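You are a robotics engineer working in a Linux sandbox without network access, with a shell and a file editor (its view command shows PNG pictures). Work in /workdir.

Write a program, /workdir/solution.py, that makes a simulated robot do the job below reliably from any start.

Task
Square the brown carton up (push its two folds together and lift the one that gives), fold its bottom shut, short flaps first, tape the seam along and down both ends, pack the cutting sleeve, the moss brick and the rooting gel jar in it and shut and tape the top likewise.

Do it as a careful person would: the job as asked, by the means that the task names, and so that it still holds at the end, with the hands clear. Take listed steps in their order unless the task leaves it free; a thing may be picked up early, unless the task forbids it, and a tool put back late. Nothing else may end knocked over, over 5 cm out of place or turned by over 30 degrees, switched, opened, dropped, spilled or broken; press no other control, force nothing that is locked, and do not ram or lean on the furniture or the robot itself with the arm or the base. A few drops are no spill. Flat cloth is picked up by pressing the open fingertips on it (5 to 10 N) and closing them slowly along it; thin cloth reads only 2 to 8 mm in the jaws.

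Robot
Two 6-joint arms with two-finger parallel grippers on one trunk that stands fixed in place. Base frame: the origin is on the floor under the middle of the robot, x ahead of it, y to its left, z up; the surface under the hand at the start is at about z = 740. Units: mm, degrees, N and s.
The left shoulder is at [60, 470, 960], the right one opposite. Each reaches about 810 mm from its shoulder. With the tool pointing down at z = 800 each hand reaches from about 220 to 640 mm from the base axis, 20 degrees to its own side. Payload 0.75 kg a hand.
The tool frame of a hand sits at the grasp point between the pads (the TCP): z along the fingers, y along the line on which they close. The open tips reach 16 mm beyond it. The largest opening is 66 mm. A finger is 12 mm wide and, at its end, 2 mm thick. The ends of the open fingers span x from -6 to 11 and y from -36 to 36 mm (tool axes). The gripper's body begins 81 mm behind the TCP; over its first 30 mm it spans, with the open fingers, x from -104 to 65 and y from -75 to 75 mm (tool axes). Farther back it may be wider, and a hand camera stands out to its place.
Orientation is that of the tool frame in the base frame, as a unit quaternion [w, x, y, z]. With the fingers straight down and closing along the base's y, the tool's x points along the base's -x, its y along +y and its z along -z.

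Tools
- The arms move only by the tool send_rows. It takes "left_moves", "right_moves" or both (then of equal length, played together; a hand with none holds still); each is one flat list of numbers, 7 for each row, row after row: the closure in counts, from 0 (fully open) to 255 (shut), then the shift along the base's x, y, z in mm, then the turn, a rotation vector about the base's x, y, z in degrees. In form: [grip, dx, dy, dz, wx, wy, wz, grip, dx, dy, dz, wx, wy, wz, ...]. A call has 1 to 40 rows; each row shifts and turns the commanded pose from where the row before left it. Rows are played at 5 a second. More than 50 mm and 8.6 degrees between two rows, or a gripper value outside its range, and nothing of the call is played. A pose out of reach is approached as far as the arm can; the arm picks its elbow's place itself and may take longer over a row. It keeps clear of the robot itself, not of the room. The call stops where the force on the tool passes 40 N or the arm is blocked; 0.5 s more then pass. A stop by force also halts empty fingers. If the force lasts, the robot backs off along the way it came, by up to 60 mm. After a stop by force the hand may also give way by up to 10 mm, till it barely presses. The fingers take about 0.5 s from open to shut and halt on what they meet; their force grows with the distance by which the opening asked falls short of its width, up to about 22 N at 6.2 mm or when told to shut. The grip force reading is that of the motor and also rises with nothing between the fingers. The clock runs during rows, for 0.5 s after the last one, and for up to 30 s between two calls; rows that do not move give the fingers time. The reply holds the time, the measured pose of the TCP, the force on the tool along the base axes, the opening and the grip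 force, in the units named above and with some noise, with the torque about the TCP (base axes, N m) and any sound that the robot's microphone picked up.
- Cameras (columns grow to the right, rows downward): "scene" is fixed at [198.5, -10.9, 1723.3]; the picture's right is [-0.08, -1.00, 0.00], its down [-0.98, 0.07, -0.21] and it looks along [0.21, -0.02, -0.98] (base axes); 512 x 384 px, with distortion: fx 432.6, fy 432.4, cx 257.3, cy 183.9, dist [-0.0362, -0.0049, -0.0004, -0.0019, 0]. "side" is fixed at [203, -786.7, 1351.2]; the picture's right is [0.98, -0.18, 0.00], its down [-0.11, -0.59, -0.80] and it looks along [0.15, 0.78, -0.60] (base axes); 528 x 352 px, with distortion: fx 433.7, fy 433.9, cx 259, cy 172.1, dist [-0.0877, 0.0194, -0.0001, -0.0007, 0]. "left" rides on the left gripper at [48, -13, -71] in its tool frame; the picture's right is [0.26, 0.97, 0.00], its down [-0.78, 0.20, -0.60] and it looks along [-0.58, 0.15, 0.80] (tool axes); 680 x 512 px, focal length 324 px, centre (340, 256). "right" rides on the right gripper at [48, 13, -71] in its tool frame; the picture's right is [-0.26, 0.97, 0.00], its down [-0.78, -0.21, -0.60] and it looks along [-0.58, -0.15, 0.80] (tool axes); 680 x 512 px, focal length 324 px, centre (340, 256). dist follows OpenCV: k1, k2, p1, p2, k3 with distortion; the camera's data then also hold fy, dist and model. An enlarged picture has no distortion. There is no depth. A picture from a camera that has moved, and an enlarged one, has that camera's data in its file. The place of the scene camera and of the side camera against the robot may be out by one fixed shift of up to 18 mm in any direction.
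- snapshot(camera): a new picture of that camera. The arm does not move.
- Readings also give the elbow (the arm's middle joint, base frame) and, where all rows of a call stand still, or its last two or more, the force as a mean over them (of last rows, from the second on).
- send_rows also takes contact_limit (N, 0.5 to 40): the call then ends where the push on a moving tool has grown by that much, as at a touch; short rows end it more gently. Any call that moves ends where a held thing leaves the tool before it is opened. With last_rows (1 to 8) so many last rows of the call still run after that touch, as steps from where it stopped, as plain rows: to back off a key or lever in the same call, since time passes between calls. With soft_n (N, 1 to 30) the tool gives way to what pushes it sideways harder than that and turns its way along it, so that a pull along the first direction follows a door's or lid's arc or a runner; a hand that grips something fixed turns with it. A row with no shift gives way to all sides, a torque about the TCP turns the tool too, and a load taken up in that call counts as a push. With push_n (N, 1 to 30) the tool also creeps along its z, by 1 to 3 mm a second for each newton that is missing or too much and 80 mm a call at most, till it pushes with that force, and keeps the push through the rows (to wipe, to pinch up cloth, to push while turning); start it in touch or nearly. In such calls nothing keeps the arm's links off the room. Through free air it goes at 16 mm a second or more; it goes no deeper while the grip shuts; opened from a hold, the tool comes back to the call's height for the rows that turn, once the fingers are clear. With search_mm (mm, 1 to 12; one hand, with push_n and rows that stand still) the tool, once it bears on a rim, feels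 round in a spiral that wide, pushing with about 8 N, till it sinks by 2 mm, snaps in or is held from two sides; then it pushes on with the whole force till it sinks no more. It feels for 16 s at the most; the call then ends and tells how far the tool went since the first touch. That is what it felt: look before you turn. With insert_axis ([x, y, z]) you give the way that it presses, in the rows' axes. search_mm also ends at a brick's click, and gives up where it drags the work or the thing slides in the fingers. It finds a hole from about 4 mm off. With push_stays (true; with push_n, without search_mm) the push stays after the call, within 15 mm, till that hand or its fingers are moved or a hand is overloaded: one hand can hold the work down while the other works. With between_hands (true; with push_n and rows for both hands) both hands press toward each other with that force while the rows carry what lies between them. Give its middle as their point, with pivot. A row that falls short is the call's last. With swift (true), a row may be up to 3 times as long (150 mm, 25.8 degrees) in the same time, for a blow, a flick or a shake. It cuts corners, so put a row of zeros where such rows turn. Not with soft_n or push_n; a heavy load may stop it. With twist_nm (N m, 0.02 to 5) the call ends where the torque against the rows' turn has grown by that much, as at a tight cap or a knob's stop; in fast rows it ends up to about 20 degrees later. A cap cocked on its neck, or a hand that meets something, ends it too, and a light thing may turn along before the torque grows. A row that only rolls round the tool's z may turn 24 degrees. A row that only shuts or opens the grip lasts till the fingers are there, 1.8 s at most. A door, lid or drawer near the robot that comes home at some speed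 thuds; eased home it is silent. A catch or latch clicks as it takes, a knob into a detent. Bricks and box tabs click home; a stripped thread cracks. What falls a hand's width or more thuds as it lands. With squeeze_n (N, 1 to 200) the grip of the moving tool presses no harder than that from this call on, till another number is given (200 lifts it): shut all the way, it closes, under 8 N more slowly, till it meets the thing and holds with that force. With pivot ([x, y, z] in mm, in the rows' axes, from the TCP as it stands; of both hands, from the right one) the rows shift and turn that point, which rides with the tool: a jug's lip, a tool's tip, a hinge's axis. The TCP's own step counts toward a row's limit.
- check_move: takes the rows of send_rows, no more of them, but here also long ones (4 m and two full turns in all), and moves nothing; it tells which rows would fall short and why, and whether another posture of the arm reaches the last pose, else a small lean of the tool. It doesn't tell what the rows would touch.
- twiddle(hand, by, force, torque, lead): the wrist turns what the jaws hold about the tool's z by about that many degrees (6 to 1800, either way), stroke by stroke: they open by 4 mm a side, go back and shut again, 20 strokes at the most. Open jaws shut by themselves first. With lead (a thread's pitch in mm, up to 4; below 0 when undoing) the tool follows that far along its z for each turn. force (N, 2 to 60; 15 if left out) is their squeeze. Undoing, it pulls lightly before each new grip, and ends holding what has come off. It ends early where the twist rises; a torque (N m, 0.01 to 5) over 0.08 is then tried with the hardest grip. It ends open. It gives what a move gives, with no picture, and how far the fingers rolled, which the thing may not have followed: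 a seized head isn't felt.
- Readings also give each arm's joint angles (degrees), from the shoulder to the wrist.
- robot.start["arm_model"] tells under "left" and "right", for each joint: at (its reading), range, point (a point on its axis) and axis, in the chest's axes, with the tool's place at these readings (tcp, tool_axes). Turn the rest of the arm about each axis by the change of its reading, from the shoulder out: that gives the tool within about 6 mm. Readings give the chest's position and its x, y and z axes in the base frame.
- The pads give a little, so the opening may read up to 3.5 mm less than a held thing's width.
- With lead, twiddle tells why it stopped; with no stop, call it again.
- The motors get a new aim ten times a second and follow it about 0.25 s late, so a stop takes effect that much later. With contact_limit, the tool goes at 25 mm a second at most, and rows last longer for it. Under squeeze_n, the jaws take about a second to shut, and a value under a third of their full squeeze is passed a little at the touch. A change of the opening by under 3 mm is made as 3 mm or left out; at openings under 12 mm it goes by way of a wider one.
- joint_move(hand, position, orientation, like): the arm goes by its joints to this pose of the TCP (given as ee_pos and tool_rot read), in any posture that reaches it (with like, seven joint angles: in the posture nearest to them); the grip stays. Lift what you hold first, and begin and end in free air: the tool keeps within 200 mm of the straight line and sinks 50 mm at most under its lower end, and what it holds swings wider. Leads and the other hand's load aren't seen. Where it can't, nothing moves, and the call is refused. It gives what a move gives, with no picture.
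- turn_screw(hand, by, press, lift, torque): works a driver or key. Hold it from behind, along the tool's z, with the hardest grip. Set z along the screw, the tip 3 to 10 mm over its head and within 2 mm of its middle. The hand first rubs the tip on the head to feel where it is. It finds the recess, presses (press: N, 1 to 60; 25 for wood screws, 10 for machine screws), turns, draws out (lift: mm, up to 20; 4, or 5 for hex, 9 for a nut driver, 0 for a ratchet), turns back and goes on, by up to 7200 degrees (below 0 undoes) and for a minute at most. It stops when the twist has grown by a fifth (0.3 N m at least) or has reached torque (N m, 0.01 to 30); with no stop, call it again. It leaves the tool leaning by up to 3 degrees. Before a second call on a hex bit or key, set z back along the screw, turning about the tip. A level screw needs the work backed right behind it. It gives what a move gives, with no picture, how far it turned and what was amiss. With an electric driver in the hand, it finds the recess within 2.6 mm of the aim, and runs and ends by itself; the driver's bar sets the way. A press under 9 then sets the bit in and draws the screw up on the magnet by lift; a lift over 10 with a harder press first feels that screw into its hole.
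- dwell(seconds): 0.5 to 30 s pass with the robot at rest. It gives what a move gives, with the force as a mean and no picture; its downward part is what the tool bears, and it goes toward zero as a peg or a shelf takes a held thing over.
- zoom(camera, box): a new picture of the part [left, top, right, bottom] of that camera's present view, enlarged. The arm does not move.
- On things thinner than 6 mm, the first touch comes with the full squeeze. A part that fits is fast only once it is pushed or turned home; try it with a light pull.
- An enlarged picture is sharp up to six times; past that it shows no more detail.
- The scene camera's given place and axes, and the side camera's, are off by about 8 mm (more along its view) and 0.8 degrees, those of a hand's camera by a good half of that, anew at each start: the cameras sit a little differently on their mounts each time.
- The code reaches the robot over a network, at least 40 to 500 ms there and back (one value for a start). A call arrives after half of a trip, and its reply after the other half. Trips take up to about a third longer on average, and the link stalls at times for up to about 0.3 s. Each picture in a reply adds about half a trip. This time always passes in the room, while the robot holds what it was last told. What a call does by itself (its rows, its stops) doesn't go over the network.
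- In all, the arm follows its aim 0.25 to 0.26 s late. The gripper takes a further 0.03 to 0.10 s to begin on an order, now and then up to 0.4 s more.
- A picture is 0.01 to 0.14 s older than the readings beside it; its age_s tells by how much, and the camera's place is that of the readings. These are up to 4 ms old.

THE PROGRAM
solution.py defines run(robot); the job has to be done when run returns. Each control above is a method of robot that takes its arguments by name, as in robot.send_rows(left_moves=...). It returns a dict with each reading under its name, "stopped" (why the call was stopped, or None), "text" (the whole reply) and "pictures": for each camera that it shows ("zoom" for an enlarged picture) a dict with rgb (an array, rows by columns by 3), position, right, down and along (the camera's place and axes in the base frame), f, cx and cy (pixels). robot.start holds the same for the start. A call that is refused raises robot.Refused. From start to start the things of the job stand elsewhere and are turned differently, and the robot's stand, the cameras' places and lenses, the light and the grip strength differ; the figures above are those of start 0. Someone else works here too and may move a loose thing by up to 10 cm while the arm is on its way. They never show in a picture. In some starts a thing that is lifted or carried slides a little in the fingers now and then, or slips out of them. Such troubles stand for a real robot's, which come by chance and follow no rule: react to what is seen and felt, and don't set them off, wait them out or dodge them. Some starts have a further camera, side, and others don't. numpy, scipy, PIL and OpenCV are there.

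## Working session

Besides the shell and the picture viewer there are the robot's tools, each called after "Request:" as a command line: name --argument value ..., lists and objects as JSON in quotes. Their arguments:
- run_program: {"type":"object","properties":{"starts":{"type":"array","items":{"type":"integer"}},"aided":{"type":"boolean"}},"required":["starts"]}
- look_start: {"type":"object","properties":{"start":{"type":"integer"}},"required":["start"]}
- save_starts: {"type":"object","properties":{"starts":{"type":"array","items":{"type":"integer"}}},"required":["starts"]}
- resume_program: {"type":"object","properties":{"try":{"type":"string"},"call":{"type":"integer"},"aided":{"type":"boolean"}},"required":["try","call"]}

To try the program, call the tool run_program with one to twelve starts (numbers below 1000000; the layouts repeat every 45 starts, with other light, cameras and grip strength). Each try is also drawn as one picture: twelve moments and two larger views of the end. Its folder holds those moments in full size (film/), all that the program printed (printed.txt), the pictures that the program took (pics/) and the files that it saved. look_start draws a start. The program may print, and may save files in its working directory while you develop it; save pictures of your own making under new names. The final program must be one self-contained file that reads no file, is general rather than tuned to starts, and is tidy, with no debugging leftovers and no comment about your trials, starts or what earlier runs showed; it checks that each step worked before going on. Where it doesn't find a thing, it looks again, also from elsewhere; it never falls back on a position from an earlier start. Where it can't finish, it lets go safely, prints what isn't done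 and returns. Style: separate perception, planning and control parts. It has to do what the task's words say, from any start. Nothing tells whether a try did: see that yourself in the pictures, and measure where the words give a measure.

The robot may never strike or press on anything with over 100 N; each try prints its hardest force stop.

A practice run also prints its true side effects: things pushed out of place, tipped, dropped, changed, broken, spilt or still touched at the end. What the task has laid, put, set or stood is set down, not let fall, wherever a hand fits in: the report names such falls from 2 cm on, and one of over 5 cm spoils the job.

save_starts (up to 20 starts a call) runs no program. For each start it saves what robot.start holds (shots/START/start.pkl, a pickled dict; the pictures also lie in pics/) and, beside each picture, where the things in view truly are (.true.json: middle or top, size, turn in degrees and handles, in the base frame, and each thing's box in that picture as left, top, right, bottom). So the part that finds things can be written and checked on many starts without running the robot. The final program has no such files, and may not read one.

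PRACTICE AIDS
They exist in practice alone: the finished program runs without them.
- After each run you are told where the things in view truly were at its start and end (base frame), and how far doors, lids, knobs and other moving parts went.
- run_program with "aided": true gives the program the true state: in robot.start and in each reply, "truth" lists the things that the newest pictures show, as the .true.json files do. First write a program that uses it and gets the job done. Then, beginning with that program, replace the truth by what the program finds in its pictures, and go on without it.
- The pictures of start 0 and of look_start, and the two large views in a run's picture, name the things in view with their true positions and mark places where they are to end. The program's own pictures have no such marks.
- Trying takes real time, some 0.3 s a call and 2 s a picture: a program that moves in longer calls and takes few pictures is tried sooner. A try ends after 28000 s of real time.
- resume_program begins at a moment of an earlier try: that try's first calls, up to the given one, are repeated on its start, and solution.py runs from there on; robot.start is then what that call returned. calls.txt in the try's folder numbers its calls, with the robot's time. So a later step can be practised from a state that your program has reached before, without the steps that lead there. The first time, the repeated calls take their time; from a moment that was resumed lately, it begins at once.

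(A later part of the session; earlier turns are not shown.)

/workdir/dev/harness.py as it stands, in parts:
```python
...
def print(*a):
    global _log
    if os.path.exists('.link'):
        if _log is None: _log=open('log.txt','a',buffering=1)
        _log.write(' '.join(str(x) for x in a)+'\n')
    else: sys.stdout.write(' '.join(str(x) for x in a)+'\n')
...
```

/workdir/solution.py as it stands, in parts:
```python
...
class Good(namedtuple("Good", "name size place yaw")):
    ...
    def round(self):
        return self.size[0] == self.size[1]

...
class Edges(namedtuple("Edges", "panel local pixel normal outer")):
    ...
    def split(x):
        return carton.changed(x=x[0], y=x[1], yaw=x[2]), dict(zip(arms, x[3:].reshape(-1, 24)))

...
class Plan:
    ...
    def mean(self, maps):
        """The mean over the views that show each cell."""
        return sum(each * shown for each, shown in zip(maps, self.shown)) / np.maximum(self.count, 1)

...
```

View /workdir/view/verify0.png

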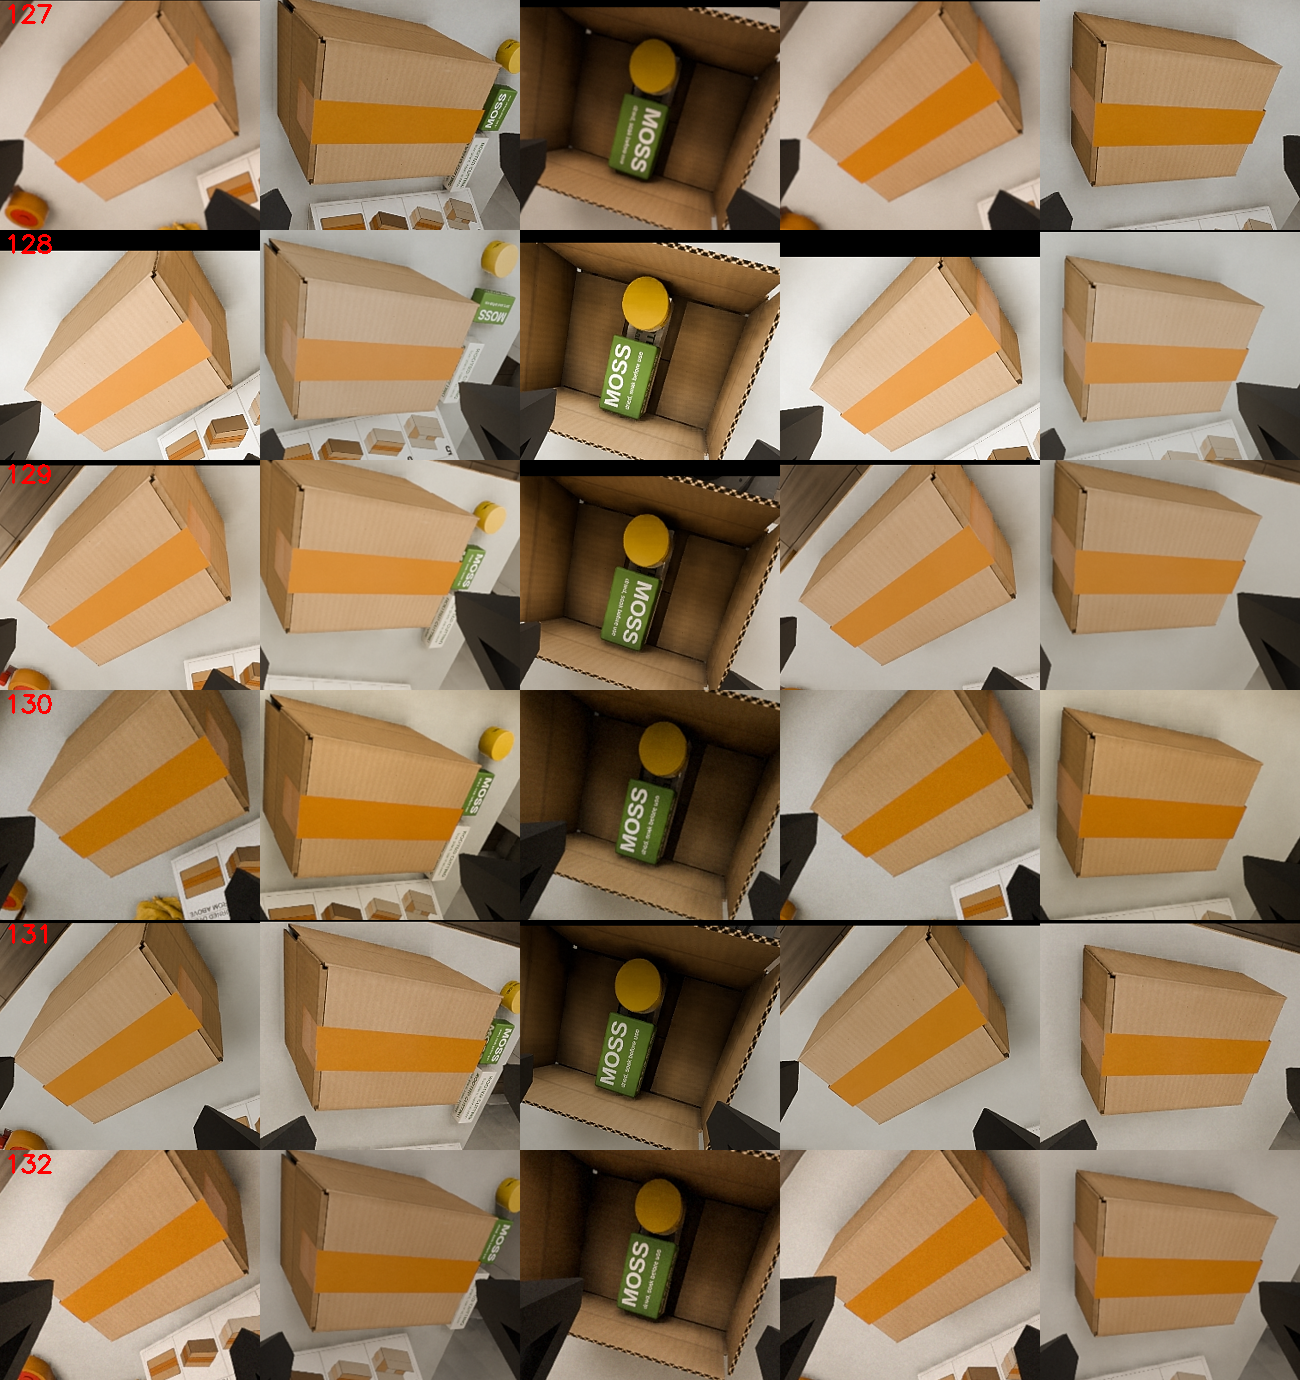

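View /workdir/view/verify1.png

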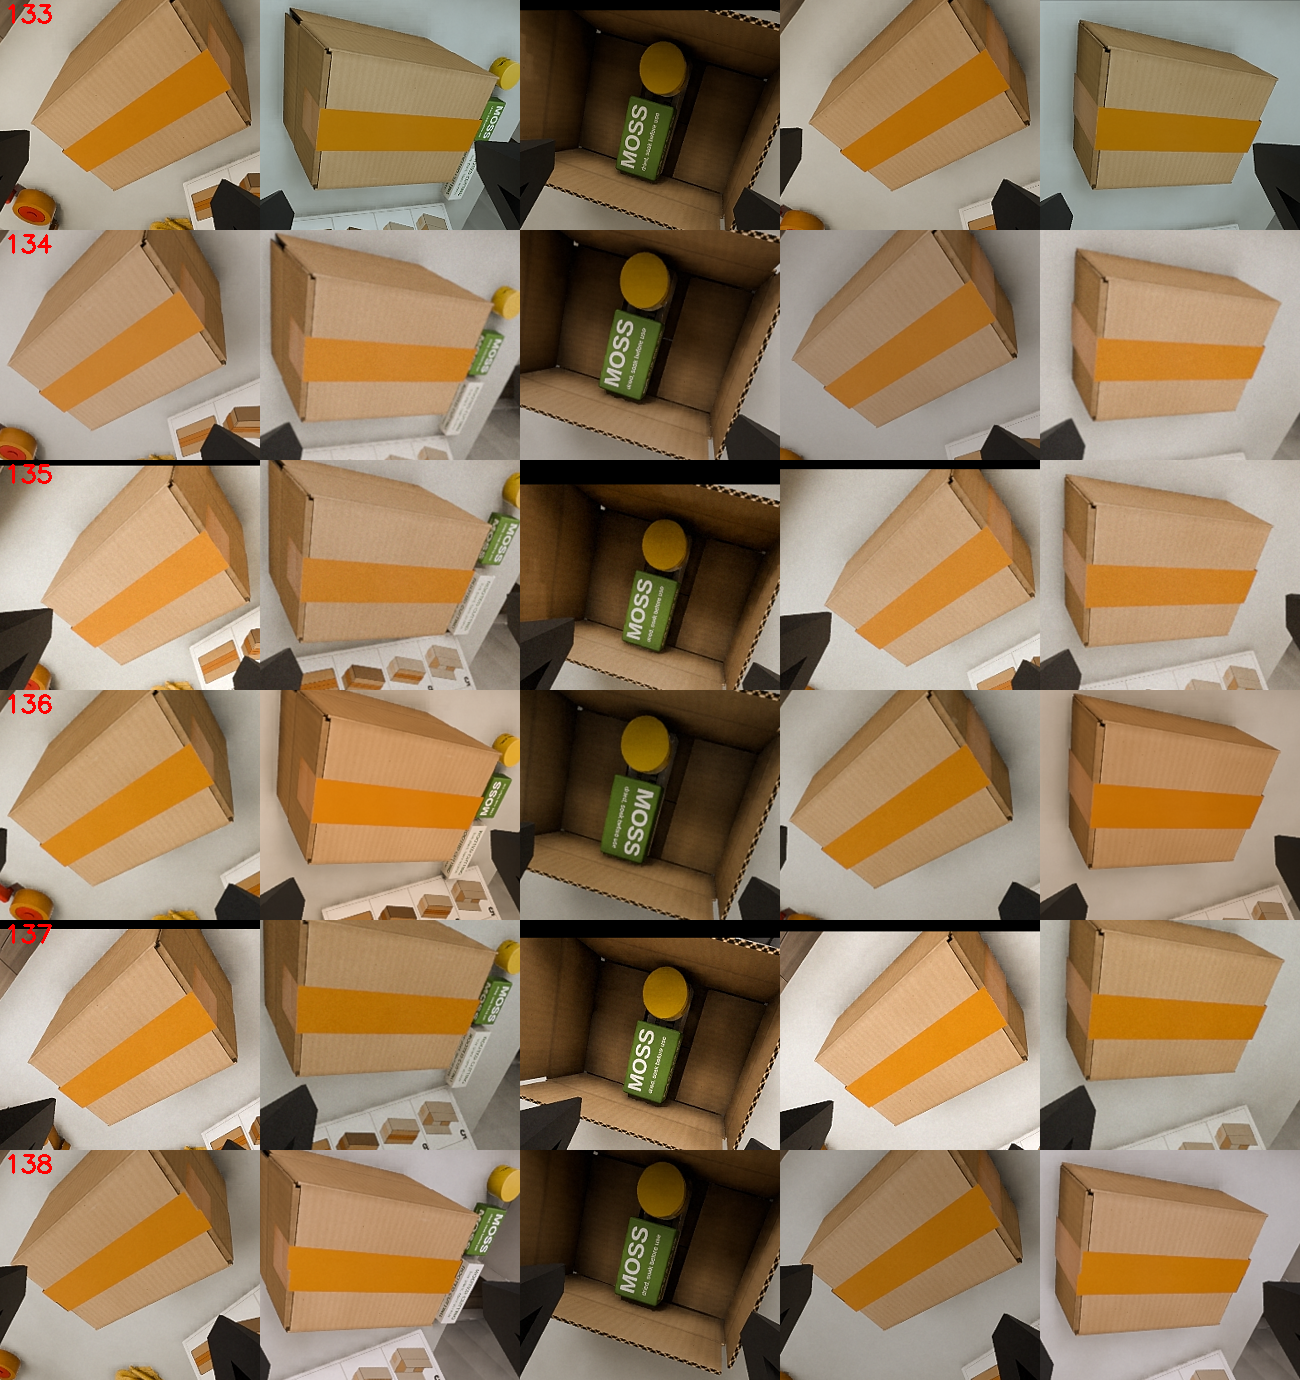

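View /workdir/runs/123_start132/film.png

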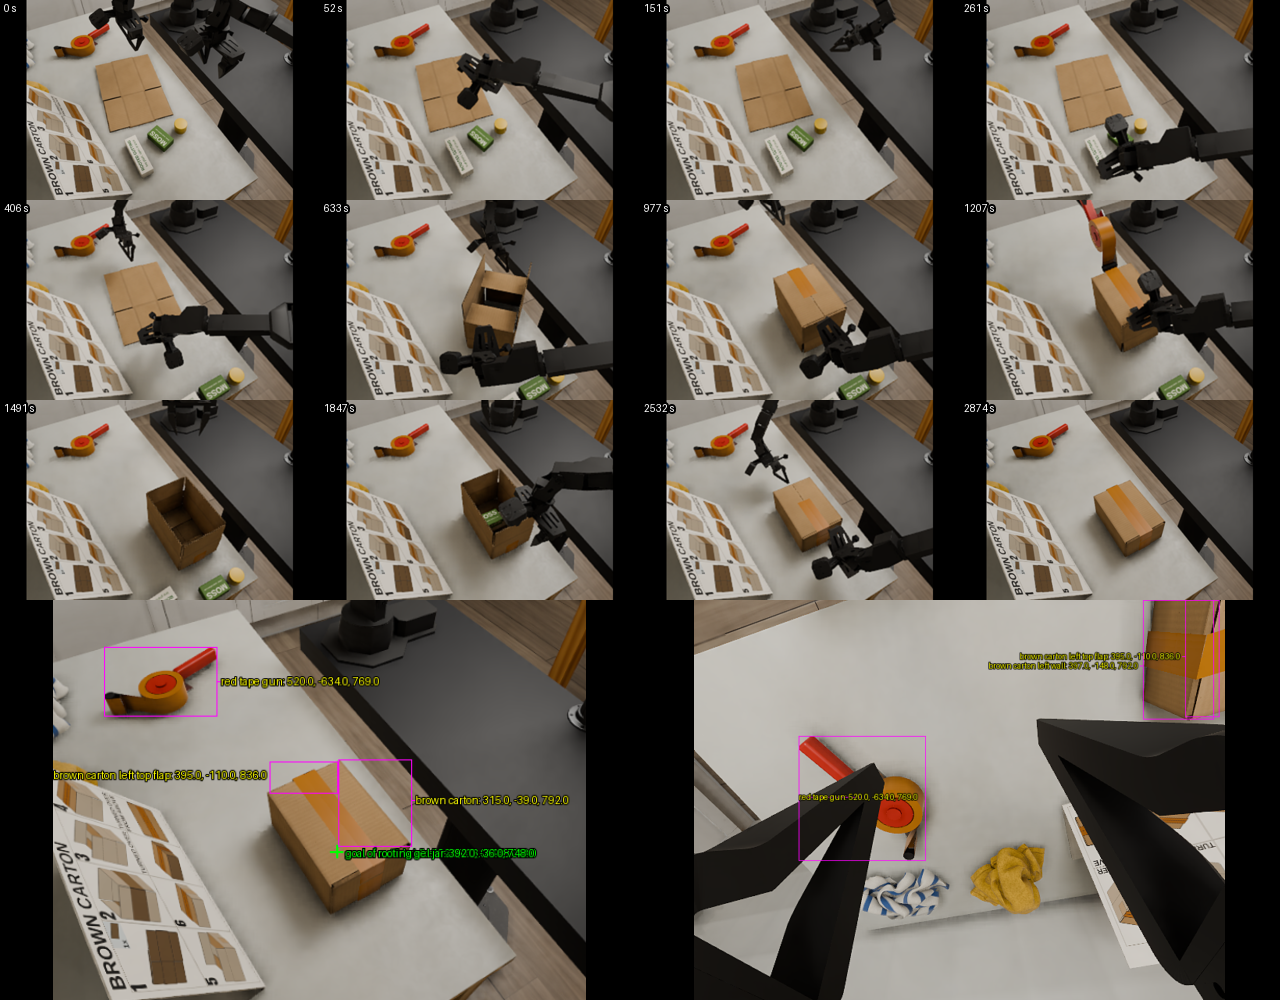

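```bash
cd /workdir && python - <<'P'
import numpy as np
for st in (132,130):
    L=[l.split() for l in open(f'runs/123_start{st}/calls.txt')]
    t=np.array([float(l[1]) for l in L]); dt=np.diff(np.r_[0,t])
    print(st,'dwells',[(int(l[0]),round(d)) for l,d in zip(L,dt) if l[3]=='dwell'],'long gaps',[(int(l[0]),round(d)) for l,d in zip(L,dt) if d>20 and l[3]!='dwell'],'snap',sum(l[3]=='snapshot' for l in L),'mean snap dt',np.mean([d for l,d in zip(L,dt) if l[3]=='snapshot']).round(2))
P
grep -n "#\|open(\|import \|truth\|start [0-9]\|trial" solution.py | grep -v "# ====" | head -50
```

```text
132 dwells [(235, 4), (270, 26), (655, 4), (693, 26)] long gaps [] snap 252 mean snap dt 0.55
130 dwells [(224, 4), (260, 26), (584, 4), (622, 26)] long gaps [] snap 223 mean snap dt 0.06
6:import contextlib
7:import itertools
8:import re
9:from collections import namedtuple
11:import cv2
12:import numpy as np
13:from numpy.linalg import norm
14:from scipy.spatial.transform import Rotation
42:# Geometry
189:                for trial in (x + step, x - step):
190:                    value = score(trial)
192:                        x, best = trial, value
201:# Models: the arms
207:    `errors` holds what lies between the readings and the truth: joint offsets, the camera's
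320:# Models: the things
466:# Perception: pictures, and how a model is compared with them
547:        self.hidden[int(205 + 5 * opening):] = 1  # the fingers' carriages come into view as they shut
722:        def residuals(trial):
723:            boxes, cameras = scene(trial)
735:# Perception: the carton, and the arms' errors against it
758:    trials = [vec(*guess.place[:2], guess.yaw) + step for step in itertools.product(shifts, shifts, yaws)]
759:    trials.sort(key=lambda x: -score(placed(x)))
760:    peaks = [climb(lambda x: score(placed(x)), x, (20, 20, 10)) for x in trials[:3]]
872:# Perception: the goods and the tape gun
1066:# Planning: free space, ways through it, and places to look from
1300:# Planning: where to work, and the waypoints of each operation
1783:# Control
1996:# The job
2225:    # ---- finding things
2232:    # ---- the goods
2324:    # ---- squaring the carton up
2389:    # ---- moving the carton
2420:    # ---- the flaps
2455:    # ---- the tape
```

```bash
cd /workdir && md5sum solution.py
```

```text
23851e46f32629069e059d07a5e5a217  solution.py
```

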